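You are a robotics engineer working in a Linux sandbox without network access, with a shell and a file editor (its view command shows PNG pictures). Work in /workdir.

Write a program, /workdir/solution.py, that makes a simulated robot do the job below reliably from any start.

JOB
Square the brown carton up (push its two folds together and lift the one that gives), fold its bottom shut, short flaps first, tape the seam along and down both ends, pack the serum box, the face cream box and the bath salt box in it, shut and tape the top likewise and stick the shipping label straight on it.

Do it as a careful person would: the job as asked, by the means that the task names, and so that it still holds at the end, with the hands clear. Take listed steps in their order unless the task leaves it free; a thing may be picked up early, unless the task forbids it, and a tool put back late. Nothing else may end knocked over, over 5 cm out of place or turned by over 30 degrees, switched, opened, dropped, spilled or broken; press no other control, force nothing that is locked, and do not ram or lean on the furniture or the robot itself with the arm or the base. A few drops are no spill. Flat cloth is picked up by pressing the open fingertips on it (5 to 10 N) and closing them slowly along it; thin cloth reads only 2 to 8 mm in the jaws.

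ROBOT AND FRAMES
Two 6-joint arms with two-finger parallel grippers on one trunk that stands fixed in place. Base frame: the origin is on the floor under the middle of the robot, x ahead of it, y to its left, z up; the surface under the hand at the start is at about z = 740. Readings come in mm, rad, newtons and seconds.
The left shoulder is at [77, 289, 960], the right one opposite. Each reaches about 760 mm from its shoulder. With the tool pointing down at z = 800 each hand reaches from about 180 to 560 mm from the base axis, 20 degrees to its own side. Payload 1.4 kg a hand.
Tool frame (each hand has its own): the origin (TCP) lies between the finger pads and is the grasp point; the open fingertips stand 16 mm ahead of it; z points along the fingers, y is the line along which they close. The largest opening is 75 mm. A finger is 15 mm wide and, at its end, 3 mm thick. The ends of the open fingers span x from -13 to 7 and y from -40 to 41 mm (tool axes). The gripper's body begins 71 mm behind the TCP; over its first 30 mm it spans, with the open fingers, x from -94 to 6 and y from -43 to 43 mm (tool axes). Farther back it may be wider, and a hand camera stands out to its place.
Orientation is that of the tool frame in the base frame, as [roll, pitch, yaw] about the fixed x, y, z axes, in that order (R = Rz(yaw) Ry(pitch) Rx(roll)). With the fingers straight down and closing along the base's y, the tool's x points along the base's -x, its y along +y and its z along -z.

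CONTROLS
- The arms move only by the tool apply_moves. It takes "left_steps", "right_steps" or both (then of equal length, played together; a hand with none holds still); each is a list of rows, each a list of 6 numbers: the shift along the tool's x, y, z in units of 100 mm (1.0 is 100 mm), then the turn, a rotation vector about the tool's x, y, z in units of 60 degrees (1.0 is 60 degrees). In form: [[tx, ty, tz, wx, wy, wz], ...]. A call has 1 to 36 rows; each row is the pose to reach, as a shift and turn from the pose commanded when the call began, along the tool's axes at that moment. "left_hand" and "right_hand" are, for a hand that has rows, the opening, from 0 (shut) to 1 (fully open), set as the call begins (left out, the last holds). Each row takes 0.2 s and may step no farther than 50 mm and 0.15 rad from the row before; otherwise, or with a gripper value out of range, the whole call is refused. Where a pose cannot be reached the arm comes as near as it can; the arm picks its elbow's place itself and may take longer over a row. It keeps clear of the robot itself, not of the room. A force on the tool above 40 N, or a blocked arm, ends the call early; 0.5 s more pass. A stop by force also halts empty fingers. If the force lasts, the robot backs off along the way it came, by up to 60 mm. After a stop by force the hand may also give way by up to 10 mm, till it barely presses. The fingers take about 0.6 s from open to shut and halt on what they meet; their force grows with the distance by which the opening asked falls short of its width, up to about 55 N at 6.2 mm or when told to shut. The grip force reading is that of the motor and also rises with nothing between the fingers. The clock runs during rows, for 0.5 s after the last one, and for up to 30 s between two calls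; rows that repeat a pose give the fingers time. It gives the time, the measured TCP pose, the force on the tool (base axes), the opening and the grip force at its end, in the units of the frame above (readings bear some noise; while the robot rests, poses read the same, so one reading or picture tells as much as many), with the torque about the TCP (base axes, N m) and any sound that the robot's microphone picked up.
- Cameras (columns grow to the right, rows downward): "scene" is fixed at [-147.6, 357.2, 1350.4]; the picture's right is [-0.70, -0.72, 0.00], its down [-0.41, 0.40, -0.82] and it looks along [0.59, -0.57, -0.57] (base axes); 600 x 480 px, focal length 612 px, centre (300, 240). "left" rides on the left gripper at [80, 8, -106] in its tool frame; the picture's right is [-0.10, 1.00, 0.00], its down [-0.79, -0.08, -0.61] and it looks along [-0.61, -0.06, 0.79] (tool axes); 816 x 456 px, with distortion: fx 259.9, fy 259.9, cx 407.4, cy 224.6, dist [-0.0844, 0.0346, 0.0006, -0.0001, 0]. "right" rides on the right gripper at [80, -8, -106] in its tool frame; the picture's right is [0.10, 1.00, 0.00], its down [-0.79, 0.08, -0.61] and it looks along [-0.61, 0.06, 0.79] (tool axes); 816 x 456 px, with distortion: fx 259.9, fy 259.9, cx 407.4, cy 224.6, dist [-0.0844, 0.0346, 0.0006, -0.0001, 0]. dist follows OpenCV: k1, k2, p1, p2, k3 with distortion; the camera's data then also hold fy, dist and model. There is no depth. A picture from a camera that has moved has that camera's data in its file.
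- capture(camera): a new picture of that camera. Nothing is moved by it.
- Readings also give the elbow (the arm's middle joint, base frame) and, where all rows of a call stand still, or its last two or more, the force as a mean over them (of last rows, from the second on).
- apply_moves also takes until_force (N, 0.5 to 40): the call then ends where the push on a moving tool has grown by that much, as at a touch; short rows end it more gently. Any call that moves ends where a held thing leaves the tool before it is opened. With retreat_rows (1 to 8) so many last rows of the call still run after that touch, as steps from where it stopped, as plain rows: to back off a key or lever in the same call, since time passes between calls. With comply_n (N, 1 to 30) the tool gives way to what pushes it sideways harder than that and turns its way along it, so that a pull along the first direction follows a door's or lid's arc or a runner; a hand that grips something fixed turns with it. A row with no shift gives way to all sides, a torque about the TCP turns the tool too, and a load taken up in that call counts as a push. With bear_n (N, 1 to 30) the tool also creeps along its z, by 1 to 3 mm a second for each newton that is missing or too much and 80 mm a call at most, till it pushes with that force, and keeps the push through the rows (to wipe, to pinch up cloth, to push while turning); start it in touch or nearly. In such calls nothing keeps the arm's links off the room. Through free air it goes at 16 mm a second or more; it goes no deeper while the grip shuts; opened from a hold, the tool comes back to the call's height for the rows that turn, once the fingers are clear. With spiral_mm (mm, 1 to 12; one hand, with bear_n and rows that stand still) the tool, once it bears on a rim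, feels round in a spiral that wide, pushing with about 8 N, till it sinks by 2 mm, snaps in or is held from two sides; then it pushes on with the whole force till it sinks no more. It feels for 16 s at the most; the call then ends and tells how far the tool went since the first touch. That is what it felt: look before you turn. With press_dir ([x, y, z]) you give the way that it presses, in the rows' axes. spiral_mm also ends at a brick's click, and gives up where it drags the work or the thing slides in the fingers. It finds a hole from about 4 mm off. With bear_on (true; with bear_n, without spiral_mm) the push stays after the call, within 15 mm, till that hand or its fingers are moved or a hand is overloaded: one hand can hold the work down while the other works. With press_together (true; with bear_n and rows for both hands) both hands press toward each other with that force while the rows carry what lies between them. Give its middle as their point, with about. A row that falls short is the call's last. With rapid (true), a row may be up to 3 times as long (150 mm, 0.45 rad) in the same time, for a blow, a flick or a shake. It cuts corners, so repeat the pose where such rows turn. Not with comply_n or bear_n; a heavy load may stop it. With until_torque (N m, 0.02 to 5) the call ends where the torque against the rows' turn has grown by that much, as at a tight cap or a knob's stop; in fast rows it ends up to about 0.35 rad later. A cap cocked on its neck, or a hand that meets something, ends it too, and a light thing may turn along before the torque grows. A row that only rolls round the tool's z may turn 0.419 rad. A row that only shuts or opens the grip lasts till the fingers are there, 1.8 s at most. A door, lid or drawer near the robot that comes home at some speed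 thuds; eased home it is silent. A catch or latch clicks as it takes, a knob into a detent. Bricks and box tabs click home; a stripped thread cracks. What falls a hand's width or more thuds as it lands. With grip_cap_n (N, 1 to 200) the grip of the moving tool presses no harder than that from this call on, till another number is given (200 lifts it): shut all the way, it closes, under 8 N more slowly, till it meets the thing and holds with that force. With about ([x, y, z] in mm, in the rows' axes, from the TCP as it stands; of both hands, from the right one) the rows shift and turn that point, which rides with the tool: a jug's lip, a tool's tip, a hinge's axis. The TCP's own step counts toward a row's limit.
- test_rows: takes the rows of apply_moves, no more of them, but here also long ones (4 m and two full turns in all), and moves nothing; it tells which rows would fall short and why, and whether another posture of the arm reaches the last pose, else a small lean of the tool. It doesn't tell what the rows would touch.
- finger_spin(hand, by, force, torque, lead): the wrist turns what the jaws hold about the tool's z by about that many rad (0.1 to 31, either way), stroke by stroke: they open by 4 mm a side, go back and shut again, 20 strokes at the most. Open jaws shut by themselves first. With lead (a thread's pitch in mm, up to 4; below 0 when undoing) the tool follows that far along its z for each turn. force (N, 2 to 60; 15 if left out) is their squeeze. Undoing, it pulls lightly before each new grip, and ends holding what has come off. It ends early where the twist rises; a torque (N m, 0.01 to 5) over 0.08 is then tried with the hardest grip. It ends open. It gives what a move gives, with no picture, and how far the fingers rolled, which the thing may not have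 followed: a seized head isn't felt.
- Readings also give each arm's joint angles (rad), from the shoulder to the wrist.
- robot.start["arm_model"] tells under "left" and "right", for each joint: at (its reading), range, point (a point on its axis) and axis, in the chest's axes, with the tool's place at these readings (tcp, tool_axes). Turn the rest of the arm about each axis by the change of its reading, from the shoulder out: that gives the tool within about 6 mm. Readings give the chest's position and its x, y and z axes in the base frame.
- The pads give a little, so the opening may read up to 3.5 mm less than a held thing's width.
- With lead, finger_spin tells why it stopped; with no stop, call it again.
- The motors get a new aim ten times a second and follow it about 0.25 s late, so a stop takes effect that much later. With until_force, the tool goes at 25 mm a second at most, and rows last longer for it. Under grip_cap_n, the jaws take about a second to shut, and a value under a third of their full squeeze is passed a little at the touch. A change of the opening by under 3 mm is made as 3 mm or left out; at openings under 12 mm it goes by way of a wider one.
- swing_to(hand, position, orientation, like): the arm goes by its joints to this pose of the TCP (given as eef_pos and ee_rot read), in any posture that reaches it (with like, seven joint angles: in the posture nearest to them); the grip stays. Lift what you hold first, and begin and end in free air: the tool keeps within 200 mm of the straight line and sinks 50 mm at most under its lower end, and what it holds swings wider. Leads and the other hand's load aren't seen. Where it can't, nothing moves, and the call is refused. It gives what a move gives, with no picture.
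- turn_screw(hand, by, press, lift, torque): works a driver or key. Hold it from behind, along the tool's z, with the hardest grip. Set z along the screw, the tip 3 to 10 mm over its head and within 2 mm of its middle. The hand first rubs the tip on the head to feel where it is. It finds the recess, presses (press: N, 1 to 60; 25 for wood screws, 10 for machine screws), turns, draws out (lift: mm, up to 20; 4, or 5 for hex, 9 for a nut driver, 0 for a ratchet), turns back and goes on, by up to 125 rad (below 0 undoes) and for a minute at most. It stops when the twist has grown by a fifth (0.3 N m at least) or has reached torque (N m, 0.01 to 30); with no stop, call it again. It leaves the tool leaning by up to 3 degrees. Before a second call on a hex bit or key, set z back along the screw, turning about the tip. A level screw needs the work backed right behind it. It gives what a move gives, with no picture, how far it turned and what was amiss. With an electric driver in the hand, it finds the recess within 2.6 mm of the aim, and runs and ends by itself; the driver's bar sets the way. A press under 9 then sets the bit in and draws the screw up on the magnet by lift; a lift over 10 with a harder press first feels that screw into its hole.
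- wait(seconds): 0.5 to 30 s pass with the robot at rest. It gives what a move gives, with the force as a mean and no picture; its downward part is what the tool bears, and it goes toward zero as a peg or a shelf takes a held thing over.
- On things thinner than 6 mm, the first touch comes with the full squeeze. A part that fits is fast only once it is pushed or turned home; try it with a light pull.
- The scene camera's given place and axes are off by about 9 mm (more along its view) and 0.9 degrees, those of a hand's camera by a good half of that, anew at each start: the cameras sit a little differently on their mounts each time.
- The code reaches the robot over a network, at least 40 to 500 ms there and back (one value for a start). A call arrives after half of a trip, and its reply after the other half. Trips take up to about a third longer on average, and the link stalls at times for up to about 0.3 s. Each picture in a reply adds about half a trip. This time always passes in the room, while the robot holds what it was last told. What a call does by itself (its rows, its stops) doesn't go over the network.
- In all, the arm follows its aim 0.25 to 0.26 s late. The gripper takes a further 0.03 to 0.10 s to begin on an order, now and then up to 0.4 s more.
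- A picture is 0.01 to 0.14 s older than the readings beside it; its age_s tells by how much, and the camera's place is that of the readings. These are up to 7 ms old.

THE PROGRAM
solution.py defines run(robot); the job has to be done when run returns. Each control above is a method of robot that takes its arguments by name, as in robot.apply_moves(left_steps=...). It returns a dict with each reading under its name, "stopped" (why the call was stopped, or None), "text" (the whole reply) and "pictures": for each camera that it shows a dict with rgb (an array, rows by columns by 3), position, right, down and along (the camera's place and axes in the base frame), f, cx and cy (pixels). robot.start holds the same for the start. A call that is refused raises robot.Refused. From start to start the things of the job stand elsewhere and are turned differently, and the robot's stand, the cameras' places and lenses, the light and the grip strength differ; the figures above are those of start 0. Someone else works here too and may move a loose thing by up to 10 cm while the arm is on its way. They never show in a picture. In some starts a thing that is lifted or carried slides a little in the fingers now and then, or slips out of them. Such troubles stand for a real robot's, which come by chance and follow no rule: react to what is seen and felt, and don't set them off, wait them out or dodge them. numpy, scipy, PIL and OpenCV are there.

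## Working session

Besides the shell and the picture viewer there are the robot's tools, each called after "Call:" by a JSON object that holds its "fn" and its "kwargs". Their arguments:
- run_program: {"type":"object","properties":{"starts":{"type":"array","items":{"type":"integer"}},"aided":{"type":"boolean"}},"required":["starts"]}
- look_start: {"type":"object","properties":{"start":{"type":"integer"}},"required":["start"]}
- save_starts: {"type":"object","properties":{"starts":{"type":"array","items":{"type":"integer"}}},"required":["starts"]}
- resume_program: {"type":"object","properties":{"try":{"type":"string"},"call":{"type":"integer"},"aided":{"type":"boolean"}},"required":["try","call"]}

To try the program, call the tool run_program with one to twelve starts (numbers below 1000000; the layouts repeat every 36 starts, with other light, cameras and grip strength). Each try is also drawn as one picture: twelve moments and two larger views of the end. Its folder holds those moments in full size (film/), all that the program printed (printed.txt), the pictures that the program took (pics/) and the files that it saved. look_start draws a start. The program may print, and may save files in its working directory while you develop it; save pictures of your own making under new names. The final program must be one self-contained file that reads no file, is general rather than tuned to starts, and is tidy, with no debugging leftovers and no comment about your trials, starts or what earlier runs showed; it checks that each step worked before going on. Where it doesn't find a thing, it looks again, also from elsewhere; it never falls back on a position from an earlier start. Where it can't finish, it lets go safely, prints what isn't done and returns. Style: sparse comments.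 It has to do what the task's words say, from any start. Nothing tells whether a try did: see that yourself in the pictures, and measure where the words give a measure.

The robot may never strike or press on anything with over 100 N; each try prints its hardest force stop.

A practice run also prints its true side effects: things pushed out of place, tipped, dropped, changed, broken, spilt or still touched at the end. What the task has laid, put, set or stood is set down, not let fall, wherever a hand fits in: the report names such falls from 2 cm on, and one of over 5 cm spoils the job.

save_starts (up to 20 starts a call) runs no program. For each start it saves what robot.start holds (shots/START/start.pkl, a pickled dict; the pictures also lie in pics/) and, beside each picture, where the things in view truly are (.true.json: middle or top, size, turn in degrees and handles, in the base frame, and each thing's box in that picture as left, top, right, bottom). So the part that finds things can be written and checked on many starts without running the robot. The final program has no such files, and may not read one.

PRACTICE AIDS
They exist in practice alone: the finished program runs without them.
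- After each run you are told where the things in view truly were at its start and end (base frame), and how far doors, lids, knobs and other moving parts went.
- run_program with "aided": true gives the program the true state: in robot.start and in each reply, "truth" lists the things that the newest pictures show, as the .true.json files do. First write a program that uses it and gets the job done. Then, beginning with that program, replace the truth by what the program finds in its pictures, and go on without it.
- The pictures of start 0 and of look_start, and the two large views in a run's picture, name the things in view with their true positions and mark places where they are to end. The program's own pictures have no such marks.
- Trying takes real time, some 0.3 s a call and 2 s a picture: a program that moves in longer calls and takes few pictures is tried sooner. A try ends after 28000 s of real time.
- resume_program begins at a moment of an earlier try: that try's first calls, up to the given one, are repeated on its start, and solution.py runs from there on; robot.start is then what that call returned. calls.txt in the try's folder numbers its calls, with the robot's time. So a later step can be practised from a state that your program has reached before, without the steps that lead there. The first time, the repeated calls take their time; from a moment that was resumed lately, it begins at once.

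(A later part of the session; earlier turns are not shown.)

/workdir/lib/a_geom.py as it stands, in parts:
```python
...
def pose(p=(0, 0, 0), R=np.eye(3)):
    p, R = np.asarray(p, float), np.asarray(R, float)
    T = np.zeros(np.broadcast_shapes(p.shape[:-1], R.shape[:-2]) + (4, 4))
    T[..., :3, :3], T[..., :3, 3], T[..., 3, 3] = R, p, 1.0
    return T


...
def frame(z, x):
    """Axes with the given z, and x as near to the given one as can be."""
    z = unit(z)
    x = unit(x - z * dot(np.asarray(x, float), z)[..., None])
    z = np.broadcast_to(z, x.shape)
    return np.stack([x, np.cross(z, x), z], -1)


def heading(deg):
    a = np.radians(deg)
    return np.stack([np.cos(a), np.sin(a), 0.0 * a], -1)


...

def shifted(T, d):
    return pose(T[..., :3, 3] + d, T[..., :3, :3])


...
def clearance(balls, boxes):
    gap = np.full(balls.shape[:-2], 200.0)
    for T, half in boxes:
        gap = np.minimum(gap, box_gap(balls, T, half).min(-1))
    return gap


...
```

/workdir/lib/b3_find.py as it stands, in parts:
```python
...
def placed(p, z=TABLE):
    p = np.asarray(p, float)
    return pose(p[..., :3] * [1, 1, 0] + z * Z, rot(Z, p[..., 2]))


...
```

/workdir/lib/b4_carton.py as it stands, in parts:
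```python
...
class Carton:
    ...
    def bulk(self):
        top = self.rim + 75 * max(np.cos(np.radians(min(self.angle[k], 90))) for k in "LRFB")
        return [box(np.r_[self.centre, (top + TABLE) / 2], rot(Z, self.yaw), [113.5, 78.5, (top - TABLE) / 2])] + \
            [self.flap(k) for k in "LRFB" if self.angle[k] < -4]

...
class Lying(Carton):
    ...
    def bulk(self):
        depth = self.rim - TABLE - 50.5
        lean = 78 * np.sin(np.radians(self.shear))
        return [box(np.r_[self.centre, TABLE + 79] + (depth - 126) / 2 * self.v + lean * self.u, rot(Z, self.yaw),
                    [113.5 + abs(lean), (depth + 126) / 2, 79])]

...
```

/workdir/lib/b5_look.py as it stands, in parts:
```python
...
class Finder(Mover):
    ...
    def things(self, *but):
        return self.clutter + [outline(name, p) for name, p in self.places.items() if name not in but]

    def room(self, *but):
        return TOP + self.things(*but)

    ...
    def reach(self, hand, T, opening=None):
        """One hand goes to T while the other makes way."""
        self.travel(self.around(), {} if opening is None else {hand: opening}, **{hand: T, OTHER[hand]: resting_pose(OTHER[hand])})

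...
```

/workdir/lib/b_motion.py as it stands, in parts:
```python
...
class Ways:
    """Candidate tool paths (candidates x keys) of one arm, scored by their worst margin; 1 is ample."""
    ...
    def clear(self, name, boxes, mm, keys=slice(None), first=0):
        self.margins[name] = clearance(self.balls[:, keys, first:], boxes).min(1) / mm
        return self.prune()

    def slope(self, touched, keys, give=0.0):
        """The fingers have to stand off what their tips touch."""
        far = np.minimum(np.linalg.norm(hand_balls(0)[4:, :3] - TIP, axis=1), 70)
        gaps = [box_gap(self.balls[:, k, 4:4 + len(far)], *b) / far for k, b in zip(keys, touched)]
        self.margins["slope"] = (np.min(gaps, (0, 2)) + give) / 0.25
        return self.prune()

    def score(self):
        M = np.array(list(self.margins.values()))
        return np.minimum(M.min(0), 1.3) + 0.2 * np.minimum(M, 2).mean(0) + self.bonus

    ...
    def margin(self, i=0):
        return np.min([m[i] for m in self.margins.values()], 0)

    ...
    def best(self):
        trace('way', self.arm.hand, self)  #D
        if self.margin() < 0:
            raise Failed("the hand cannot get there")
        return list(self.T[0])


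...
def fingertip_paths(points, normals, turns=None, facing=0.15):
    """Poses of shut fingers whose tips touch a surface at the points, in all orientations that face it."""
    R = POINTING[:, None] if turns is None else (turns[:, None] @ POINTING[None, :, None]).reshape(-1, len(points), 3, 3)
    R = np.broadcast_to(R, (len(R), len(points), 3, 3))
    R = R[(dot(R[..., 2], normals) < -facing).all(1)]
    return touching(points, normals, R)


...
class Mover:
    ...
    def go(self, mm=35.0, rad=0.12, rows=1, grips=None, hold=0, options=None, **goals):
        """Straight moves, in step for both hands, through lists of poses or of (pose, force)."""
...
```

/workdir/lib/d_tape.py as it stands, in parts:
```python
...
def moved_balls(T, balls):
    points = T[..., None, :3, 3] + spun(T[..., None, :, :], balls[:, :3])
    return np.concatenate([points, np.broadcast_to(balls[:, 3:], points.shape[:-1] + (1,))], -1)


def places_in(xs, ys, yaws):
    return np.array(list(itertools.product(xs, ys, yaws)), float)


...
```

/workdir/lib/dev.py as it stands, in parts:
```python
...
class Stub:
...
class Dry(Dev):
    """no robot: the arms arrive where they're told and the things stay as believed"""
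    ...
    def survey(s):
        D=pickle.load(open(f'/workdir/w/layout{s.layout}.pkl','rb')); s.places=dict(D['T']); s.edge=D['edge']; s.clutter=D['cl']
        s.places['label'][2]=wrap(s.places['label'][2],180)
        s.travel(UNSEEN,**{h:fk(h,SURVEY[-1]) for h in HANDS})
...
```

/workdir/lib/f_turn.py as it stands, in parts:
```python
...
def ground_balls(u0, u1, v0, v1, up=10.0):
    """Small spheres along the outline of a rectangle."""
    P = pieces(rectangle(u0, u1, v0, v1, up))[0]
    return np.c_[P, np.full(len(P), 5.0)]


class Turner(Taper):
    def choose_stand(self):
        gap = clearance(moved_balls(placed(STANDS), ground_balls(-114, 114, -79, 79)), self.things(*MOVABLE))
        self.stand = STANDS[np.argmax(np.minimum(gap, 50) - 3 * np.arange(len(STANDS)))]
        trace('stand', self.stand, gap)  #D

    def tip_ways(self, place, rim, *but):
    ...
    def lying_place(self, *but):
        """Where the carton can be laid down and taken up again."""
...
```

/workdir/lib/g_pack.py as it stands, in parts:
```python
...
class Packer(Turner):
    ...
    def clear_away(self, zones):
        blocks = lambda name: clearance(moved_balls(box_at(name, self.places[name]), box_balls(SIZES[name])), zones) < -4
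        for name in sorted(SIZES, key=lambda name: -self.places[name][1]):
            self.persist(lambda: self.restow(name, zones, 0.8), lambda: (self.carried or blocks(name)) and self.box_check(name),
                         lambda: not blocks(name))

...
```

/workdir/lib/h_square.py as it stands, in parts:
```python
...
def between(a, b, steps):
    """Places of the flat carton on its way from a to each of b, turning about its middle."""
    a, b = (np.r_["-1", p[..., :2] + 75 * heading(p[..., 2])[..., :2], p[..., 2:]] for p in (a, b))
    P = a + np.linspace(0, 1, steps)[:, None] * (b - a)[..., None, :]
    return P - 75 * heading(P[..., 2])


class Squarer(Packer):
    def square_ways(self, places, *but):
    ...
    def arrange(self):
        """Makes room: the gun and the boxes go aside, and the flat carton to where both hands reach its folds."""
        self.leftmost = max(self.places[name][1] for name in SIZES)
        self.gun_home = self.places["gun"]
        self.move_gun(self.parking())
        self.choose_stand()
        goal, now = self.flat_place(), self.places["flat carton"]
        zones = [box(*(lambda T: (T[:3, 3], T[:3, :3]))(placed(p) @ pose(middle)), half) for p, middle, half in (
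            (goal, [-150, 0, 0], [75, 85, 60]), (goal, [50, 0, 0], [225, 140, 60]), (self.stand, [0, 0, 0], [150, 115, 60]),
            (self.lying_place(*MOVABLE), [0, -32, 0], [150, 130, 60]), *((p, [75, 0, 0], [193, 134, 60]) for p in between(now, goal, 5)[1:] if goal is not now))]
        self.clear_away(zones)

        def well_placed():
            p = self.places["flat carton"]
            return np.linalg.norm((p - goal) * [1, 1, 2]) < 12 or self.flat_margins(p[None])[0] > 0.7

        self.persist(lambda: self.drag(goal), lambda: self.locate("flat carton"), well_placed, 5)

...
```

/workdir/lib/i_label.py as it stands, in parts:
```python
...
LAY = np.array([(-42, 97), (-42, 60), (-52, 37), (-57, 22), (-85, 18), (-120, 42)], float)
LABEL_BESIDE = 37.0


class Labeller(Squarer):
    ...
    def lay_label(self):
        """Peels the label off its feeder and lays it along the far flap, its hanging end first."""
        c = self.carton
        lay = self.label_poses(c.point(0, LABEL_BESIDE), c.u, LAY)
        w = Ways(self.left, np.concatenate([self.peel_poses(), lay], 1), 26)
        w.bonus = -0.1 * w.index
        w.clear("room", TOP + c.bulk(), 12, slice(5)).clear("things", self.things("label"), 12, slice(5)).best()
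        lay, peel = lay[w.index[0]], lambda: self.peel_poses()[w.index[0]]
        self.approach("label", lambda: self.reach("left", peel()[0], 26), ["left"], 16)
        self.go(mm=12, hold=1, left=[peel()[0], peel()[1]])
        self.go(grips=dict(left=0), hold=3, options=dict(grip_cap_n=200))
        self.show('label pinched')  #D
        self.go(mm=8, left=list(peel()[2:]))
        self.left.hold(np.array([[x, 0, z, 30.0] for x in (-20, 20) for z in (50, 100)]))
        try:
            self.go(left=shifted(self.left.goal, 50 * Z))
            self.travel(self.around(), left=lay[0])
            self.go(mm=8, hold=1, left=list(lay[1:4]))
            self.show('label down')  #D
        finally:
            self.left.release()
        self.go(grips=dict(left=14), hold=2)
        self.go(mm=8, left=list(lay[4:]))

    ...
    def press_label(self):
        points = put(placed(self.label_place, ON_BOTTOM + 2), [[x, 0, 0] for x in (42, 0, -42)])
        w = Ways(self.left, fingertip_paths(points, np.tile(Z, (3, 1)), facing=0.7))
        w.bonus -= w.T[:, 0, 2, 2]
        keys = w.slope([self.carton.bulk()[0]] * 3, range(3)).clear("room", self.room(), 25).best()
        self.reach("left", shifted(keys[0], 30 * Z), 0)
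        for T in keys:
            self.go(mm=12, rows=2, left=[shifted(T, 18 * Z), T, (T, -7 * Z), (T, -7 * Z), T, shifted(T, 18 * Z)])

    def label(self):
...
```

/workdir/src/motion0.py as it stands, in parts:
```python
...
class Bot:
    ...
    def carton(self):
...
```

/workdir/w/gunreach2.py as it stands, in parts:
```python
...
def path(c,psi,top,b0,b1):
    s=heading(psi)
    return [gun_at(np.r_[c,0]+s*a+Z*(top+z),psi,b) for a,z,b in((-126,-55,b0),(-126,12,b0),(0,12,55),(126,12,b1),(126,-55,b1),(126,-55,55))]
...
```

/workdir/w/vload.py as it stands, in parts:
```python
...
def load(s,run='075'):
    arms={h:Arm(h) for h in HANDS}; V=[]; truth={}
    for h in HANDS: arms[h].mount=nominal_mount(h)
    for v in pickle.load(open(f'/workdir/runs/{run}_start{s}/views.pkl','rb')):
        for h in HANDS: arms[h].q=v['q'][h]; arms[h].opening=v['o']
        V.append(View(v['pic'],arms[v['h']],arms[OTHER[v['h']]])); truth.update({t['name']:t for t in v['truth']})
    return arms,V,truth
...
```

```bash
cd /workdir; python - <<'E'
import re
p='lib/d_tape.py'; s=open(p).read()
s=s.replace('''def places_in(xs, ys, yaws):
    return np.array(list(itertools.product(xs, ys, yaws)), float)''','''def grid_of(*axes):
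    return np.array(list(itertools.product(*axes)), float)''')
s=s.replace('places_in','grid_of')
# move grid_of into a_geom
s=s.replace('''def grid_of(*axes):
    return np.array(list(itertools.product(*axes)), float)


''','')
open(p,'w').write(s)
p='lib/a_geom.py'; s=open(p).read()
s=s.replace('''def shifted(T, d):''','''def grid_of(*axes):
    return np.array(list(itertools.product(*axes)), float)


def shifted(T, d):''')
open(p,'w').write(s)
import glob
for p in glob.glob('lib/*.py'):
    s=open(p).read(); o=s
    s=s.replace('places_in','grid_of')
    if not p.endswith('a_geom.py'):
        s=re.sub(r'np\.array\(list\(itertools\.product\((.*)\)\), float\)',r'grid_of(\1)',s)
    if s!=o: open(p,'w').write(s)
E
grep -n "grid_of" lib/*.py | cut -c1-200; time python lib/dev.py 0 2>&1 | cut -c1-220
```

```text
lib/a_geom.py:77:def grid_of(*axes):
lib/c_flaps.py:36:        grid = grid_of((-12, 0, 12, 24, 36), (-8, 0, 8, 16), (-12, -6, 0, 6, 12), (-14, 0, 14), (-34, -24))
lib/d_tape.py:30:CARRYING = gun_grasp(*grid_of((0, 1), (-55, -75), (0, 10, 20, 30)).T)
lib/d_tape.py:45:        P = grid_of(np.arange(max(self.edge + 75, 330), 540, 30), np.arange(now[1] - 80, -520, 30), range(0, 80, 10))
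lib/d_tape.py:108:        flip, lean, side, twist = grid_of((1, -1), (20, 30, 40, 50), (-6, 0, 6), (-12, 0, 12)).T
lib/f_turn.py:34:        grid = grid_of((8, 16, 24), (-30, -15, 0, 15, 30), (1, -1), (-15, 0, 15))
lib/f_turn.py:66:        P = grid_of(np.arange(max(self.edge + 135, 440), 545, 20), np.arange(-300, -110, 30), (-90, -78, -65))
lib/f_turn.py:104:        skew, flip, aside = grid_of((-30, -15, 0, 15, 30), (1, -1), (-30, 0, 30)).T
lib/g_pack.py:16:    grid = grid_of(turns, tilts, leans, offsets)
lib/g_pack.py:65:        P = grid_of(np.arange(self.edge + 50, 560, 25), np.arange(-90, self.leftmost + 130, 25), range(0, 90 if size[0] == size[1] else 180, 30))
lib/h_square.py:13:    tilt, pitch, twist = grid_of((32, 40), (0, 12), (-15, 0, 15)).T
lib/h_square.py:20:    pitch, twist = grid_of((0, 12, 24), (-15, 0, 15)).T
lib/h_square.py:56:        P = np.r_[[now], grid_of(range(430, 531, 25), range(-300, -90, 25), (-98, -90, -82, -74, -66))]
lib/i_label.py:14:        pitch, flip = grid_of((22, 16, 10), (1, -1)).T
######## layout 0
[0] t=0 real=0 cpu=1    ===== finding the things
[1] t=2.5 real=0 cpu=1    ===== squaring the carton up
    parking [330.0, -742.0, 10.0] 1.5
    way right r:reac1.3,trun8.0,room10.0
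    stand [445.0, -180.0, -52.0] [81.8, 96.9, 115.4, 133.8, 149.0]
    flat [471.0, -199.0, -131.0] [480.0, -250.0, -82.0] 1.4
    lying [440.0, -180.0, -90.0] 1.2
    pair 79 l:reac1.9,trun7.0,room1.8,slop2.8 r:reac2.0,trun4.8,room4.3,slop3.1
    way left l:reac1.5,trun5.4,othe2.9,room4.7
    way right r:reac2.9,trun5.0,othe1.4,room5.0
    way left l:reac3.7,trun7.5,room1.9
    way right r:reac1.9,trun8.0,room5.2
    way left l:reac2.6,trun7.1,othe3.1,room2.5
    way right r:reac1.5,trun4.7,othe1.6,room3.3
    way right r:reac1.2,trun1.7,room4.5
    way left l:reac1.7,trun8.0,othe4.9,room2.2
    way right r:reac1.6,trun4.7,othe1.6,room2.7
[38] t=94.0 real=2 cpu=3    ===== folding its bottom shut
    pair 57 l:reac2.3,trun8.0,slop1.5,cart1.8,room5.9 r:reac1.8,trun3.8,slop1.4,cart3.5,room8.0
    way left l:reac1.7,trun8.0,othe4.9,room2.2
    way right r:reac1.6,trun4.7,othe1.9,room2.5
    pair 118 l:reac1.9,trun5.1,flap1.8,room4.8 r:reac1.1,trun8.0,flap1.0,room3.6
    way left l:reac1.7,trun8.0,othe4.3,room2.2
    way right r:reac1.6,trun5.0,othe1.4,room2.6
    pair 39 l:reac2.8,trun8.0,slop1.3,cart1.5,room6.1 r:reac1.9,trun5.2,slop1.9,cart3.1,room7.0
    way left l:reac1.7,trun8.0,othe4.9,room2.8
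    way right r:reac1.6,trun4.7,othe1.9,room3.2
[57] t=143.3 real=3 cpu=4    ===== taping its bottom
    way left l:reac3.2,trun6.6,gun1.9,room7.1
    way left l:reac3.8,trun8.0,gun0.7,slop2.2,room6.1
    way left l:reac1.7,trun8.0,othe4.9,room4.3
    way right r:reac1.5,trun5.8,othe3.7,room4.5
[82] t=218.5 real=4 cpu=5    ===== turning it upright
    lying [440.0, -180.0, -90.0] 1.2
    way left l:reac1.4,trun2.0,corn1.7,slop1.9,room2.4
    way right r:reac1.5,trun1.2,corn1.3,slop1.2,room5.9
    way left l:reac3.2,trun6.1,othe4.8,room2.5
    way right r:reac1.6,trun3.7,othe1.6,room3.3
    way right r:reac1.3,trun1.2,room3.8
    way left l:reac3.0,trun7.3,othe4.8,room2.2
    way right r:reac2.7,trun2.6,othe1.6,room2.7
[95] t=261.1 real=6 cpu=6    ===== packing the boxes
    pair 52 l:reac3.1,trun8.0,slop1.7,cart1.8,room4.1 r:reac2.5,trun4.8,slop1.8,cart3.5,room5.9
    way left l:reac3.0,trun7.3,othe4.8,room2.2
    way right r:reac1.7,trun4.9,othe1.6,room2.9
    pack bath salt box r:reac-0.1,trun8.0,room1.3,into0.8 r:reac1.9,trun8.0,cart0.5
    way left l:reac2.4,trun3.6,room1.3,pick1.3
    restow bath salt box left [294.0, -15.0, 240.0]
    pack bath salt box r:reac2.0,trun3.9,room1.3,into1.3 r:reac1.9,trun8.0,cart0.7
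    way left l:reac3.0,trun7.3,othe4.3,room2.2
    way right r:reac2.0,trun4.8,othe3.2,room2.5
    pack face cream box r:reac-0.7,trun8.0,room0.7,into0.5 r:reac0.8,trun8.0,cart-0.0
    way left l:reac2.2,trun6.7,room2.1,pick2.1
    restow face cream box left [394.0, 60.0, 240.0]
    pack face cream box r:reac1.5,trun5.7,room2.2,into1.3 r:reac1.2,trun8.0,cart0.3
    way left l:reac3.0,trun7.3,othe4.2,room2.2
    way right r:reac2.0,trun4.8,othe3.2,room2.5
    pack serum box r:reac2.1,trun4.4,room1.8,into1.3 r:reac1.1,trun7.5,cart1.7
    pack serum box r:reac2.1,trun4.4,room1.8,into1.3 r:reac1.1,trun7.5,cart1.7
    way left l:reac3.0,trun7.3,othe4.3,room2.2
    way right r:reac2.7,trun2.2,othe1.4,room2.5
[147] t=396.4 real=8 cpu=8    ===== folding its top shut
    pair 133 l:reac1.9,trun3.1,flap1.8,room1.9 r:reac1.5,trun8.0,flap1.8,room1.8
    way left l:reac3.0,trun7.3,othe4.1,room2.2
    way right r:reac2.7,trun2.5,othe1.4,room2.6
    pair 37 l:reac1.5,trun7.4,slop1.6,cart1.8,room3.2 r:reac3.1,trun3.2,slop2.3,cart2.8,room4.3
    way left l:reac3.0,trun7.3,othe4.8,room2.8
    way right r:reac1.7,trun4.9,othe1.6,room3.5
[162] t=433.1 real=8 cpu=9    ===== taping its top
    way left l:reac2.9,trun6.3,gun1.6,room4.2
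    way left l:reac3.2,trun8.0,gun1.0,slop2.4,room3.3
    way left l:reac3.0,trun7.3,othe4.8,room4.3
    way right r:reac1.6,trun5.1,othe1.5,room5.0
[187] t=510.3 real=9 cpu=10    ===== sticking the label on
    way left l:reac1.9,trun2.9,room1.7,thin5.5
    way left l:reac1.5,trun5.1,othe2.9,room3.2
    way right r:reac1.7,trun8.0,othe2.1,room3.2
    way left l:reac1.4,trun7.4,slop2.2,room4.2
[201] t=552.2 real=9 cpu=10    ===== setting the box down
[201] t=552.2 real=9 cpu=10    ===== laying the tape gun down
[201] t=552.2 real=9 cpu=10    ===== putting the tape gun back
    way right r:reac1.3,trun8.0,room10.0
[210] t=571.3 real=9 cpu=10    ===== clearing the hands
done
views 70 calls 211 t 573.8
real	0m10.173s
user	0m9.720s
sys	0m0.476s
```

```bash
cd /workdir; (python lib/dev.py 1 3 4 6 9 11 > w/dryA.txt 2>&1 &  python lib/dev.py 17 22 23 30 32 > w/dryB.txt 2>&1; wait); cat w/dryA.txt w/dryB.txt | grep -E "####|failed|RETRY|CURVE|done|Error|Traceback|line |parking|stand |flat |lying|restow|views|-[0-9]\.[0-9][, ]|[a-z]0\.[0-3]" | grep -v "^    pack" | cut -c1-200
```

```text
######## layout 1
    parking [369.0, -609.0, 30.0] 2.1
    stand [445.0, -180.0, -52.0] [158.1, 138.6, 121.3, 109.8, 104.8]
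    flat [495.0, -163.0, -113.0] [480.0, -150.0, -74.0] 1.4
    lying [440.0, -180.0, -90.0] 1.2
    restow bath salt box left [344.0, 210.0, 240.0]
    lying [440.0, -180.0, -90.0] 1.2
    restow bath salt box left [344.0, 10.0, 210.0]
    restow face cream box left [344.0, 10.0, 30.0]
    restow serum box left [394.0, 110.0, 60.0]
done
views 72 calls 229 t 599.4
######## layout 3
    parking [369.0, -698.0, 20.0] 1.5
    stand [445.0, -180.0, -52.0] [113.4, 127.5, 145.0, 163.2, 180.9]
    flat [448.0, -308.0, -5.0] [480.0, -225.0, -74.0] 1.1
    lying [440.0, -180.0, -90.0] 1.2
    restow bath salt box right [344.0, 185.0, 60.0]
    lying [480.0, -180.0, -78.0] 1.2
    restow bath salt box left [469.0, 35.0, 150.0]
    restow face cream box left [469.0, 35.0, 240.0]
done
views 71 calls 222 t 597.6
######## layout 4
    parking [330.0, -717.7, 10.0] 1.5
    stand [405.0, -252.0, -58.0] [-15.0, -9.2, 0.2, 17.8, 34.0]
    flat [407.0, -317.0, -90.0] [430.0, -300.0, -90.0] -0.2
    lying [460.0, -300.0, -65.0] 1.2
    restow bath salt box right [369.0, -15.0, 270.0]
    RETRY the hand cannot get there
Traceback (most recent call last):
  File "/workdir/lib/dev.py", line 123, in <module>
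    print('######## layout',k); j=Dry(Stub()); j.layout=k; j.run(); print('views',j.nview,'calls',j.n,'t',j.t)
  File "/workdir/lib/j_job.py", line 44, in run
  File "/workdir/lib/dev.py", line 22, in works
  File "/workdir/lib/j_job.py", line 36, in works
  File "/workdir/lib/h_square.py", line 175, in square_up
  File "/workdir/lib/b5_look.py", line 155, in persist
  File "/workdir/lib/dev.py", line 108, in track_squared
  File "/workdir/lib/dev.py", line 107, in track
AttributeError: 'NoneType' object has no attribute 'middle'
######## layout 17
    parking [369.0, -680.0, 20.0] 1.8
    stand [445.0, -180.0, -52.0] [136.9, 145.7, 160.4, 176.9, 192.8]
    flat [457.0, -237.0, -59.0] [480.0, -225.0, -74.0] 1.3
    lying [440.0, -180.0, -90.0] 1.2
    lying [440.0, -180.0, -90.0] 1.2
    restow bath salt box left [369.0, 60.0, 330.0]
    restow face cream box left [369.0, 60.0, 240.0]
    restow serum box left [344.0, 135.0, 210.0]
    way left l:reac1.6,trun2.9,room-0.8,thin11.0
    RETRY the hand cannot get there
done
views 70 calls 213 t 574.4
######## layout 22
    parking [369.0, -650.0, 20.0] 1.7
    stand [445.0, -180.0, -52.0] [172.5, 173.2, 179.2, 173.8, 165.8]
    flat [469.0, -143.0, -54.0] [480.0, -150.0, -74.0] 1.0
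    lying [440.0, -180.0, -90.0] 1.2
    restow bath salt box left [469.0, 135.0, 270.0]
    lying [440.0, -180.0, -90.0] 1.2
    restow bath salt box left [369.0, 60.0, 330.0]
    restow face cream box left [394.0, 60.0, 60.0]
    restow serum box left [344.0, 135.0, 270.0]
done
views 72 calls 231 t 610.0
######## layout 23
    parking [330.0, -724.8, 10.0] 1.5
    stand [430.0, -220.0, -55.0] [19.4, 33.5, 51.0, 68.4, 84.8]
    flat [335.0, -254.0, -57.0] [455.0, -300.0, -90.0] 0.7
    lying [460.0, -270.0, -65.0] 1.2
    restow bath salt box left [346.0, -15.0, 180.0]
    lying [460.0, -270.0, -65.0] 1.2
    restow face cream box left [371.0, 85.0, 240.0]
    way left l:reac1.4,trun2.9,room-3.2,thin6.5
    RETRY the hand cannot get there
done
views 68 calls 204 t 556.7
######## layout 30
    parking [330.0, -560.0, 30.0] 2.4
    stand [445.0, -180.0, -52.0] [111.8, 91.0, 68.5, 50.8, 42.9]
    flat [394.0, -6.0, -91.0] [480.0, -100.0, -74.0] 1.4
    lying [440.0, -180.0, -90.0] 1.2
    lying [440.0, -180.0, -90.0] 1.2
    restow bath salt box left [394.0, 85.0, 150.0]
    restow face cream box left [294.0, 135.0, 240.0]
    restow serum box left [319.0, 160.0, 240.0]
done
views 71 calls 220 t 582.2
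######## layout 32
    parking [419.0, -604.0, 30.0] 1.8
    stand [445.0, -180.0, -52.0] [163.8, 148.2, 137.5, 130.0, 125.5]
    flat [552.0, -100.0, -108.0] [530.0, -125.0, -74.0] 1.3
    lying [479.0, -180.0, -78.0] 1.2
    restow serum box left [394.0, 110.0, 30.0]
    lying [479.0, -180.0, -78.0] 1.2
    restow bath salt box left [444.0, 35.0, 330.0]
    restow face cream box left [419.0, 35.0, 240.0]
done
views 71 calls 220 t 583.0
```

```bash
cd /workdir; cat w/lay.py; cat w/relay.py; python - <<'E'
import pickle,numpy as np
np.set_printoptions(precision=0,suppress=True,linewidth=200)
for s in (4,17,23):
    D=pickle.load(open(f'/workdir/w/layout{s}.pkl','rb')); print(s,D['edge'],D['T']); print([(T[:3,3],h) for T,h in D['cl']])
E
ls shots/4 shots/4/pics
```

```text
import json,numpy as np,cv2,sys
sys.path.insert(0,'/workdir/src')
from base import *
def things(s):
    T={}
    for c in ['scene','left','right']:
        for t in json.load(open(f'/workdir/shots/{s}/pics/000_{c}.true.json'))['things']:
            T[t['name']]=t
    return T
def flat(T):
    if 'brown carton' in T:
        t=T['brown carton']; return np.array(t['centre'][:2]),t['yaw']
    if 'brown carton back wall' in T:
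        t=T['brown carton back wall']; a=np.array(t['axis']); v=-a; yaw=np.degrees(np.arctan2(v[1],v[0]))-90
        return np.array(t['centre'][:2])-150*heading(yaw)[:2],yaw
    return None,None
if __name__=='__main__':
    tiles=[];names={}
    k=0.19
    for s in range(36):
        T=things(s)
        im=np.full((int(750*k),int(1400*k),3),255,np.uint8)
        def px(P): P=np.asarray(P,float); return np.stack([(600-P[...,1])*k,(850-P[...,0])*k],-1).astype(np.int32)
        def rect(c,yaw,a0,a1,b0,b1,col,th=1):
            u=heading(yaw)[:2];v=heading(yaw+90)[:2]
            P=px([c+a*u+b*v for a,b in((a0,b0),(a1,b0),(a1,b1),(a0,b1))])
            cv2.fillPoly(im,[P],col) if th<0 else cv2.polylines(im,[P],True,col,th)
        for y in range(-600,601,300): cv2.line(im,tuple(px([100,y])),tuple(px([850,y])),(225,225,225) if y else (150,150,150))
        for x in range(200,801,200): cv2.line(im,tuple(px([x,-800])),tuple(px([x,600])),(225,225,225))
        c,yaw=flat(T)
        if c is not None:
            rect(c,yaw,-110,260,-126,126,(90,140,190),-1); rect(c,yaw,-110,110,-126,-50,(50,90,140),-1)
        for n,t in T.items():
            names[n]=names.get(n,0)+1
            if 'carton' in n and 'leaflet' not in n or 'size' not in t or 'centre' not in t: continue
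            col={'serum box':(160,160,0),'face cream box':(200,100,255),'bath salt box':(0,200,230),'red tape gun':(0,0,255),'label feeder':(0,0,0),'shipping label':(0,160,0)}.get(n,(130,130,130))
            a,b=t['size'][:2]; rect(np.array(t['centre'][:2]),t['yaw'],-a/2,a/2,-b/2,b/2,col,-1 if 'box' in n else 1)
        cv2.putText(im,str(s),(2,14),0,0.5,(0,0,0)); cv2.rectangle(im,(0,0),im.shape[1::-1],(0,0,0)); tiles.append(im)
    cv2.imwrite('/workdir/w/a.png',np.vstack([np.hstack(tiles[i:i+6]) for i in range(0,36,6)]))
    print({n:v for n,v in names.items() if 'flap' not in n})
import sys; sys.path.insert(0,'/workdir/w')
from vload import *
for s in STARTS:
    arms,V,T,cloud=aligned(s); D=pickle.load(open(f'/workdir/w/layout{s}.pkl','rb'))
    D['cl']=clutter(V,cloud,[outline(n,p) for n,p in D['T'].items()],D['edge']); pickle.dump(D,open(f'/workdir/w/layout{s}.pkl','wb'))
4 194.0 {'serum box': array([ 255.,  -20., -150.]), 'bath salt box': array([383., -69., -45.]), 'face cream box': array([351.,  81., -93.]), 'flat carton': array([ 407., -317.,  -90.]), 'label': array([523., -61.,  -2.]), 'gun': array([ 380., -638.,  -25.])}
[(array([736., 355., 740.]), array([245., 252., 125.])), (array([ 799., -392.,  740.]), array([283., 158., 185.]))]
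17 294.0 {'serum box': array([391., 189., 104.]), 'bath salt box': array([507.,  77.,  80.]), 'face cream box': array([471., 187., -85.]), 'flat carton': array([ 457., -237.,  -59.]), 'gun': array([ 509., -600.,   27.]), 'label': array([635.,  59.,  24.])}
[(array([786., 398., 740.]), array([202., 218., 130.])), (array([ 873., -307.,  740.]), array([143., 196., 215.]))]
23 196.0 {'serum box': array([238.,  44., -89.]), 'bath salt box': array([406., -37.,  45.]), 'face cream box': array([399.,  90., -87.]), 'flat carton': array([ 335., -254.,  -57.]), 'label': array([530.,  -1.,  21.]), 'gun': array([ 415., -705.,    3.])}
[(array([711., 335., 740.]), array([265., 230., 125.])), (array([ 809., -357.,  740.]), array([233., 142., 206.]))]
shots/4:
pics
start.pkl

shots/4/pics:
000_left.json
000_left.png
000_left.true.json
000_right.json
000_right.png
000_right.true.json
000_scene.json
000_scene.png
000_scene.true.json
```

```bash
cd /workdir; python w/lay.py
```

```text
{'serum box': 36, 'brown carton inside': 36, 'face cream box': 36, 'bath salt box': 36, 'shipping label': 36, 'brown carton back wall': 35, 'brown carton left wall': 36, 'label feeder': 10, 'pink pyjama shorts': 1, 'brown carton': 33, 'red tape gun': 7, 'brown carton right wall': 14, 'face oil bottle': 8, 'wrapped face soap': 3}
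```

View /workdir/w/a.png

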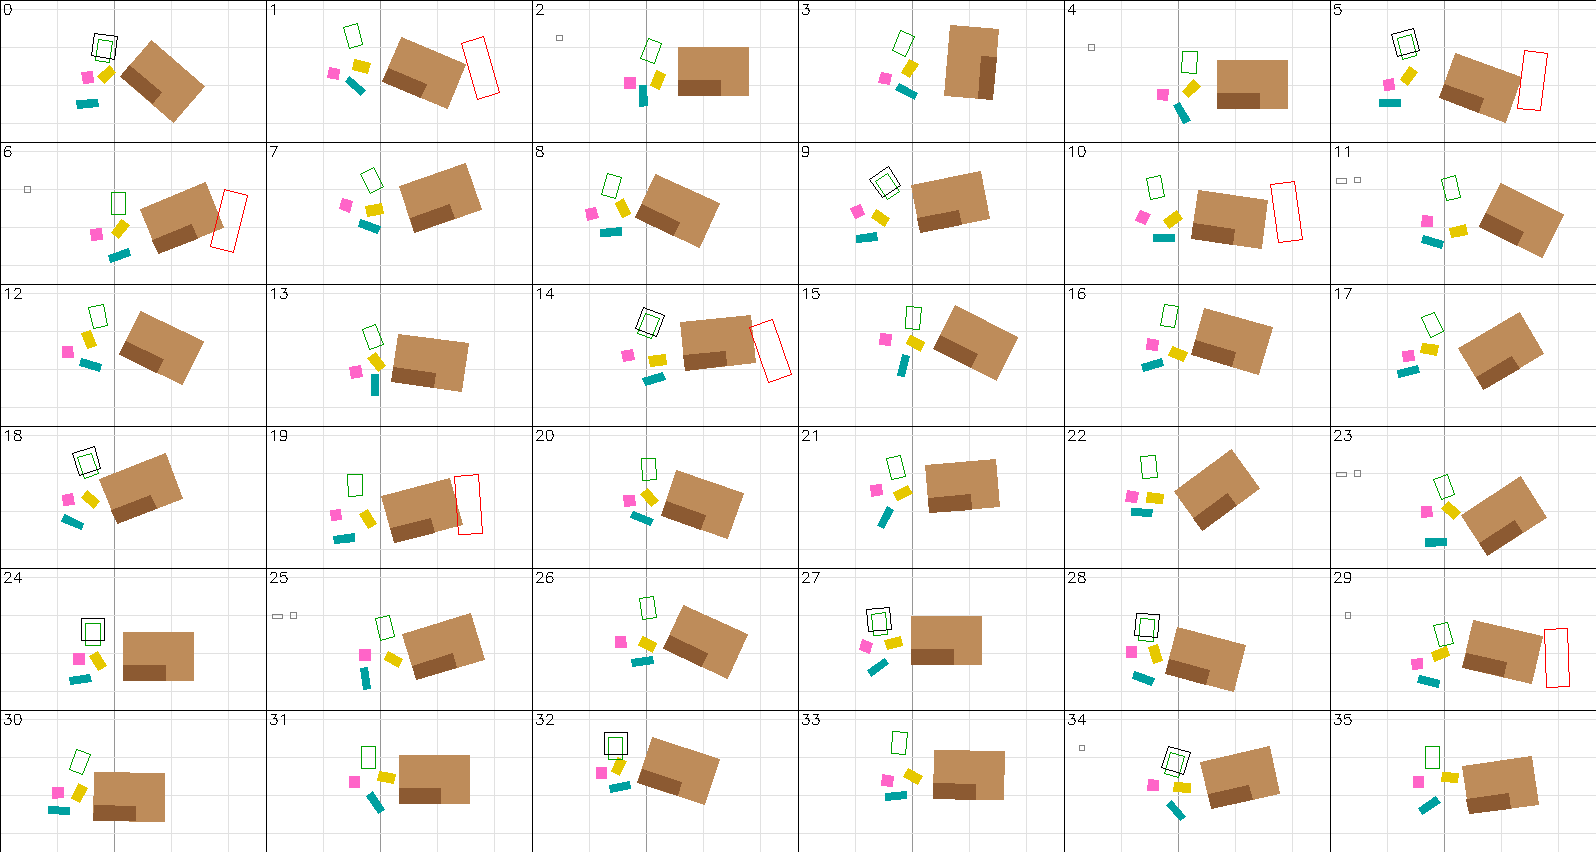

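```bash
cd /workdir; python - <<'E'
p='lib/i_label.py'; s=open(p).read()
s=s.replace('''        pitch, flip = grid_of((22, 16, 10), (1, -1)).T
        side = np.cross(Z, way)
        return pose(start + keys[:, :1] * way + keys[:, 1:] * Z, frame(rot(side, pitch) @ way, flip[:, None] * side)[:, None])
''','''        pitch, twist, flip = LABEL_GRASPS.T
        side = np.cross(Z, way)
        R = frame(rot(side, pitch) @ way, flip[:, None] * side) @ rot(Y, twist)
        return pose(start + keys[:, :1] * way + keys[:, 1:] * Z, R[:, None])
''')
s=s.replace('''LABEL_BESIDE = 37.0
''','''LABEL_BESIDE = 37.0
LABEL_GRASPS = grid_of((22, 16), (-45, -30, -15, 0, 15, 30, 45), (1, -1))
''')
s=s.replace("w.bonus = -0.1 * w.index","w.bonus = np.abs(LABEL_GRASPS[w.index]) @ [0.03, -0.008, 0]")
open(p,'w').write(s)
E
cat > w/t4.py <<'E'
import sys; sys.path.insert(0,'/workdir/lib')
from dev import *
j=Dry(Stub()); j.layout=sys.argv[1]; j.survey(); j.choose_stand()
j.places['gun']=np.array([330,-718,10.])
for yaw in (-110,-98,-90,-82,-74):
  print('yaw',yaw)
  for x in (380,405,430,455,480):
    o=''
    for y in (-360,-340,-320,-300,-280):
        P=np.array([[x,y,yaw]],float); l,r=j.square_ways(P,*SIZES)
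        g=clearance(moved_balls(placed(P), ground_balls(-175, 100, -126, 126, 55)), j.things('flat carton',*SIZES))[0]/15
        t=j.tip_ways(P[0] - 20 * heading(P[0, 2]), ON_FLAPS, "flat carton", *SIZES).margin()
        o+=f' | {l.margin():4.1f} {r.margin():4.1f} {g:4.1f} {t:4.1f}'
    print(x,o)
E
python w/t4.py 4; python lib/dev.py 17 23 | grep -A6 "label on" | cut -c1-200
```

```text
    stand [405.0, -252.0, -58.0] [-15.0, -9.2, 0.2, 17.8, 34.0]
yaw -110
380  | -0.8  1.4  5.0  0.3 |  0.6  1.4  3.8  0.6 |  0.2  2.0  2.5  0.5 | -0.4  1.5  1.2  0.4 | -0.4  1.4  0.1  0.7
405  | -2.9  1.2  3.9  0.7 | -1.2  1.4  3.2  1.1 | -0.3  1.9  1.9  1.0 | -0.6  1.3  0.6  0.8 | -0.6  2.2 -0.3  1.4
430  | -5.0  1.2  2.2  1.3 | -3.4  1.8  2.2  1.3 | -1.8  1.7  1.4  1.3 | -1.3  2.2  0.1  1.2 | -1.0  2.0 -0.8  1.3
455  | -7.2  1.0  0.5  1.3 | -5.7  1.7  0.6  1.3 | -4.1  1.6  0.6  1.3 | -2.6  2.0 -0.4  1.3 | -1.5  1.8 -1.3  1.3
480  | -9.5  0.8 -1.1  1.3 | -8.0  1.6 -1.1  1.3 | -6.5  1.5 -1.1  1.3 | -5.1  1.7 -1.1  1.3 | -3.7  1.5 -1.7  1.3
yaw -98
380  |  1.2  0.7  4.7 -2.0 |  0.8  1.5  3.4 -1.2 |  0.3  1.7  2.0 -0.4 |  0.0  1.9  0.7 -0.1 | -0.2  1.7 -0.5  0.1
405  |  0.9  0.6  4.5 -0.8 |  0.5  1.3  3.1 -0.8 | -0.0  1.6  1.8 -0.4 | -0.2  1.7  0.5  0.3 | -0.6  1.6 -0.7  1.0
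430  |  0.1  0.3  4.0  0.2 | -0.2  1.2  2.9  0.2 | -0.4  1.4  1.6  0.3 | -0.6  1.4  0.3  0.8 | -0.6  1.3 -0.9  1.3
455  | -2.0  0.3  2.4  1.2 | -0.3  1.0  2.4  1.2 | -0.9  1.3  1.4  1.2 | -0.6  2.2  0.1  1.3 | -0.8  2.4 -1.1  1.4
480  | -4.2  0.2  0.7  1.5 | -2.5  0.9  0.7  1.4 | -1.1  1.4  0.7  1.3 | -1.6  2.3 -0.1  1.3 | -1.0  2.2 -1.3  1.3
yaw -90
380  |  1.4  0.3  4.0 -1.8 |  1.4  1.3  2.7 -2.0 |  1.1  1.7  1.3 -2.1 |  0.7  1.7 -0.0 -1.3 |  0.8  1.8 -1.3 -0.5
405  |  1.2  0.3  3.9 -1.1 |  0.7  1.0  2.6 -1.1 |  0.1  1.3  1.3 -1.2 | -0.2  1.5 -0.1 -1.3 | -0.2  1.6 -1.4 -0.5
430  |  0.5  0.1  3.9 -0.2 |  0.2  0.8  2.5 -0.2 | -0.3  1.6  1.2 -0.2 | -0.2  2.4 -0.1 -0.2 | -0.6  1.3 -1.5 -0.1
455  |  0.5 -0.2  3.6  0.6 | -0.3  0.8  2.5  0.8 | -0.5  1.7  1.2  0.8 | -0.6  2.2 -0.2  0.8 | -0.7  2.3 -1.5  0.9
480  | -1.3  0.0  1.9  0.9 | -0.6  1.0  2.0  1.2 | -0.7  1.5  1.1  1.4 | -0.6  2.0 -0.2  1.4 | -0.8  2.1 -1.5  1.4
yaw -82
380  |  2.3  0.0  3.1 -0.9 |  1.7  1.0  1.8 -1.7 |  1.5  1.4  0.4 -1.8 |  2.1  1.5 -0.9 -2.3 |  1.6  1.6 -1.7 -2.2
405  |  1.6  0.2  3.0 -0.9 |  1.4  0.9  1.7 -1.3 |  0.9  1.7  0.4 -1.3 |  0.8  1.2 -1.0 -1.3 |  0.7  1.3 -1.7 -1.3
430  |  1.1  0.1  3.0 -0.3 |  0.4  0.9  1.6 -0.3 |  0.0  1.5  0.3 -0.3 | -0.2  2.2 -1.0 -0.3 | -0.3  2.3 -1.7 -0.3
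455  |  0.7  0.0  2.9  0.2 | -0.0  0.8  1.6  0.1 | -0.2  1.4  0.3  0.1 | -0.5  1.9 -1.1  0.5 | -0.6  2.0 -1.7  0.7
480  |  0.3  0.8  1.2  0.2 | -0.2  0.9  1.2  0.1 | -0.5  1.3  0.2  0.1 | -0.6  1.4 -1.1  0.9 | -0.8  1.7 -1.7  1.2
yaw -74
380  |  2.5  0.3  2.7 -0.6 |  2.1  1.1  1.5 -0.7 |  1.9  1.8  0.3 -0.9 |  1.7  1.3  0.0 -1.7 |  1.5  1.4 -0.4 -1.7
405  |  1.5  0.1  2.4 -0.5 |  1.8  1.1  1.1 -0.7 |  1.5  1.6 -0.3 -0.9 |  1.8  2.1 -1.2 -1.1 |  1.4  2.2 -1.6 -1.1
430  |  1.5  0.7  2.3 -0.1 |  1.5  1.0  1.0 -0.1 |  0.9  1.7 -0.3 -0.1 |  0.9  1.8 -1.7 -0.3 |  0.5  2.0 -1.7 -0.3
455  |  0.9  1.1  2.3  0.6 |  0.6  1.3  0.9  0.6 |  0.1  1.3 -0.4  0.5 | -0.2  2.0 -1.7  0.1 | -0.3  1.5 -1.7  0.1
480  |  0.6  0.1  0.7  0.6 | -0.0  1.3  0.7  0.6 | -0.3  1.3 -0.5  0.5 | -0.4  1.3 -1.7  0.1 | -0.6  1.3 -1.7  0.1
[196] t=530.1 real=10 cpu=11    ===== sticking the label on
    way left l:reac1.0,trun4.0,room1.2,thin4.6
    way left l:reac1.5,trun5.1,othe2.9,room3.2
    way right r:reac1.7,trun8.0,othe2.1,room3.2
    way left l:reac1.4,trun7.4,slop2.2,room4.2
[210] t=573.0 real=10 cpu=11    ===== setting the box down
[210] t=573.0 real=10 cpu=11    ===== laying the tape gun down
--
[187] t=512.6 real=8 cpu=19    ===== sticking the label on
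    way left l:reac0.9,trun1.6,room1.3,thin4.8
    way left l:reac1.4,trun3.9,othe2.0,room3.2
    way right r:reac1.8,trun7.1,othe1.5,room3.2
    way left l:reac0.1,trun6.8,slop1.6,room4.1
[203] t=560.9 real=9 cpu=20    ===== setting the box down
[203] t=560.9 real=9 cpu=20    ===== laying the tape gun down
```

```bash
cd /workdir/runs; for d in 075_*; do echo $d $(stat -c %y $d/views.pkl | cut -c12-19) $(ls -tr --time-style=full-iso -l $d/pics | sed -n 2p | awk '{print $7}' | cut -c1-8) $(head -2 $d/printed.txt | tr '\n' ' ' | cut -c1-100); done; free -m; nproc; cat /sys/fs/cgroup/memory.max; df -h /workdir | tail -1
```

```text
075_start0 13:20:30 00:00:00
075_start1 13:19:50 00:00:00
075_start11 13:19:59 00:00:00
075_start17 13:21:44 00:00:00
075_start22 13:20:13 00:00:00
075_start23 13:20:55 00:00:00
075_start3 13:21:44 00:00:00
075_start30 13:21:29 00:00:00
075_start32 13:19:39 00:00:00
075_start4 13:21:31 00:00:00
075_start6 13:20:48 00:00:00
075_start9 13:20:59 00:00:00
               total        used        free      shared  buff/cache   available
Mem:            3984         349        3559          13         300        3635
Swap:              0           0           0
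2
/dev/vda        252G  3.1G   79G   4% /cat: /sys/fs/cgroup/memory.max: No such file or directory
```

```bash
cd /workdir; cat w/vload.py; cat w/exp_views.py | head -40
```

```text
import sys; sys.path.insert(0,'/workdir/lib'); sys.path.insert(0,'/workdir/w')
from b2_cam import *
import pickle,time
from mont import mont
np.set_printoptions(precision=2,suppress=True,linewidth=190)
STARTS=(0,1,3,4,6,9,11,17,22,23,30,32)
def load(s,run='075'):
    arms={h:Arm(h) for h in HANDS}; V=[]; truth={}
    for h in HANDS: arms[h].mount=nominal_mount(h)
    for v in pickle.load(open(f'/workdir/runs/{run}_start{s}/views.pkl','rb')):
        for h in HANDS: arms[h].q=v['q'][h]; arms[h].opening=v['o']
        V.append(View(v['pic'],arms[v['h']],arms[OTHER[v['h']]])); truth.update({t['name']:t for t in v['truth']})
    return arms,V,truth
def loadcal(s):
    arms,V,tr=load(s); c=Calibration.__new__(Calibration); c.views=V; c.x,c.i,c.j,c.a,c.b,c.miss=pickle.load(open(f'/tmp/cal{s}.pkl','rb'))
    for h in HANDS: arms[h].base,arms[h].offset,arms[h].mount=c.arm_model(h,c.x)
    for v,T in zip(V,c.poses(c.x)): v.place(T)
    return arms,V,tr,c
from b3_find import *
def draw(v,edges,own=(),im=None,col=(0,255,0),sc=1):
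    im=cv2.resize(v.rgb[...,::-1],None,fx=sc,fy=sc,interpolation=cv2.INTER_CUBIC) if im is None else im
    P,D,_=pieces(edges); ok=v.shows(P,own)
    for a,b in zip(v.project(P[ok]-.7*D[ok]),v.project(P[ok]+.7*D[ok])): cv2.line(im,tuple((((a+.5)*sc-.5)*16).astype(int).tolist()),tuple((((b+.5)*sc-.5)*16).astype(int).tolist()),col,1,cv2.LINE_AA,4)
    return im
def crop(v,edges,own=(),size=260):
    uv=v.project(edges.reshape(-1,3)); lo,hi=uv.min(0),uv.max(0); sc=float(np.clip(size/((hi-lo).max()+20),.4,4)); im=draw(v,edges,own,sc=sc)
    return cv2.getRectSubPix(im,(size,size),tuple((np.clip((lo+hi)/2,0,[816,456])*sc).tolist()))
def truthp(tr):
    T={n:np.r_[tr[n]['centre'][:2],tr[n]['yaw']] for n in SIZES}
    for a,b,d in(('flat carton','brown carton',0),('gun','red tape gun',0),('label','shipping label',90)):
        if b in tr: T[a]=np.r_[tr[b]['centre'][:2],tr[b]['yaw']+d]
    return T
def aligned(s):
    """calibrated views in the truth's frame"""
    arms,V,tr,c=loadcal(s); D=pickle.load(open(f'/tmp/found{s}.pkl','rb')); T=D['T']; N=[n for n in T if n!='gun']
    A=np.array([D['F'][n][0][:2] for n in N]); Bt=np.array([T[n][:2] for n in N]); a,b=A-A.mean(0),Bt-Bt.mean(0)
    th=np.degrees(np.arctan2((a[:,0]*b[:,1]-a[:,1]*b[:,0]).sum(),(a*b).sum()))
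    G=pose(np.r_[Bt.mean(0),0],rot(Z,th))@pose(np.r_[-A.mean(0),0]); balance(V); cloud=c.apply(G@D['L'])
    return arms,V,T,cloud
import sys; sys.path.insert(0,'/workdir/lib')
from dev import *
from g_pack import *
VIEWS=np.radians([[-18, 8, 90, 77, 88, -18], [48, -7, 147, 45, 145, -54], [15, 44, 69, 69, 125, -108], [19, 2, 125, 33, 59, -100], [-53, 3, 141, 49, 27, 103], [5, 43, 74, 64, 55, 109], [27, -7, 155, -26, 88, 99], [3, 14, 80, 64, 91, 3], [28, 17, 79, 73, 96, 28],
 [25,21,98,28,110,40],[-10,18,102,35,70,-40]])
def run(robot):
    m=Mover(robot); out=[]
    boxes=[box([600,0,740],np.eye(3),[430,1200,100]),box([900,0,900],np.eye(3),[280,1200,200])]
    for h in HANDS: out.append(dict(h=h,q={k:a.q for k,a in m.arms.items()},pic=robot.start['pictures'][h],truth=robot.start['truth'],o=m.arms[h].opening))
    for q in VIEWS:
        m.travel(boxes,**{h:fk(h,q) for h in HANDS})
        for h in HANDS:
            q0=m.arms[h].q; r=m.call('capture',camera=h)
            out.append(dict(h=h,q0=q0,q={k:a.q for k,a in m.arms.items()},pic=r['pictures'][h],truth=r['truth'],o=m.arms[h].opening,t=r.get('t')))
    pickle.dump(out,open('views.pkl','wb'))
```

```bash
cd /workdir; python - <<'E'
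p='lib/h_square.py'; s=open(p).read()
s=s.replace("grid_of(range(430, 531, 25), range(-300, -90, 25), (-98, -90, -82, -74, -66))","grid_of(range(430, 531, 25), range(-375, -90, 25), (-98, -90, -82, -74, -66))")
s=s.replace('''        zones = [box(*(lambda T: (T[:3, 3], T[:3, :3]))(placed(p) @ pose(middle)), half) for p, middle, half in (
            (goal, [-150, 0, 0], [75, 85, 60]), (goal, [50, 0, 0], [225, 140, 60]), (self.stand, [0, 0, 0], [150, 115, 60]),
            (self.lying_place(*MOVABLE), [0, -32, 0], [150, 130, 60]), *((p, [75, 0, 0], [193, 134, 60]) for p in between(now, goal, 5)[1:] if goal is not now))]
        self.clear_away(zones)
''','''        zone = lambda p, middle, half: (placed(p) @ pose([*middle, 0]), np.array([*half, 60.0]))
        zones = [zone(goal, (-150, 0), (75, 85)), zone(goal, (50, 0), (225, 140)), zone(self.stand, (0, 0), (150, 115)),
                 zone(self.lying_place(*MOVABLE), (0, -32), (150, 130))]
        self.clear_away(zones + [zone(p, (75, 0), (193, 134)) for p in between(now, goal, 5)[1:]])
''')
open(p,'w').write(s)
p='lib/i_label.py'; s=open(p).read()
s=s.replace('''        w = Ways(self.left, fingertip_paths(points, np.tile(Z, (3, 1)), facing=0.7))
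        w.bonus -= w.T[:, 0, 2, 2]
        keys = w.slope([self.carton.bulk()[0]] * 3, range(3)).clear("room", self.room(), 25).best()
        self.reach("left", shifted(keys[0], 30 * Z), 0)
        for T in keys:
            self.go(mm=12, rows=2, left=[shifted(T, 18 * Z), T, (T, -7 * Z), (T, -7 * Z), T, shifted(T, 18 * Z)])
''','''        ways = [Ways(arm, fingertip_paths(points, np.tile(Z, (3, 1)), facing=0.7)) for arm in self.arms.values()]
        for w in ways:
            w.bonus = -w.T[:, 0, 2, 2]
            w.slope([self.carton.bulk()[0]] * 3, range(3)).clear("room", self.room(), 25)
        w = max(ways, key=lambda w: w.score()[0])
        hand, keys = w.arm.hand, w.best()
        self.reach(hand, shifted(keys[0], 30 * Z), 0)
        for T in keys:
            self.go(mm=12, rows=2, **{hand: [shifted(T, 18 * Z), T, (T, -7 * Z), (T, -7 * Z), T, shifted(T, 18 * Z)]})
''')
open(p,'w').write(s)
E
cat > w/tsurvey.py <<'E'
import sys; sys.path.insert(0,'/workdir/lib')
from dev import *
import resource
class Replay(Dev):
    def __init__(s,k):
        s.V=pickle.load(open(f'/workdir/runs/075_start{k}/views.pkl','rb')); r=Stub(); r.start=pickle.load(open(f'/workdir/shots/{k}/start.pkl','rb'))
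        r.start['pictures']={v['h']:v['pic'] for v in s.V[:2]}; r.start['truth']=s.V[0]['truth']; s.V=s.V[2:-4]; super().__init__(r)
        print('rss',resource.getrusage(0).ru_maxrss//1024)
    def travel(s,*a,**k): pass
    def call(s,name,**a):
        v=s.V.pop(0); s.all_truth.update({t['name']:t for t in v['truth']})
        for h in HANDS: s.arms[h].q=v['q'][h]
        return {'pictures':{v['h']:v['pic']}}
    def log(s,*a,**k): pass
j=Replay(sys.argv[1]); t=time.process_time(); j.survey(); print('cpu',time.process_time()-t,'rss',resource.getrusage(0).ru_maxrss//1024)
E
python w/tsurvey.py 9
```

```text
rss 123
    gauge [-11, 10] 0.9 edge 284.0
    flat carton [512, -118, -78] [-0.5, -1.1, 0.0] [0.65, 824.0, 0.37]
    gun [524, -483, 18] [0.5, -3.0, 1.8] [0.52, 470.0, 1.27]
    label [609, 139, 34] [2.5, 0.1, -0.7] [0.61, 192.0, 1.26]
    serum box [334, 245, -84] [-0.6, 0.5, -0.9] [0.62, 123.0, 1.11]
    bath salt box [437, 175, 60] [-0.7, -0.7, 0.7] [0.75, 228.0, 1.37]
    face cream box [470, 296, 25] [-0.8, 1.1, 0.0] [0.77, 169.0, 1.27]
cpu 27.572465767 rss 382
```

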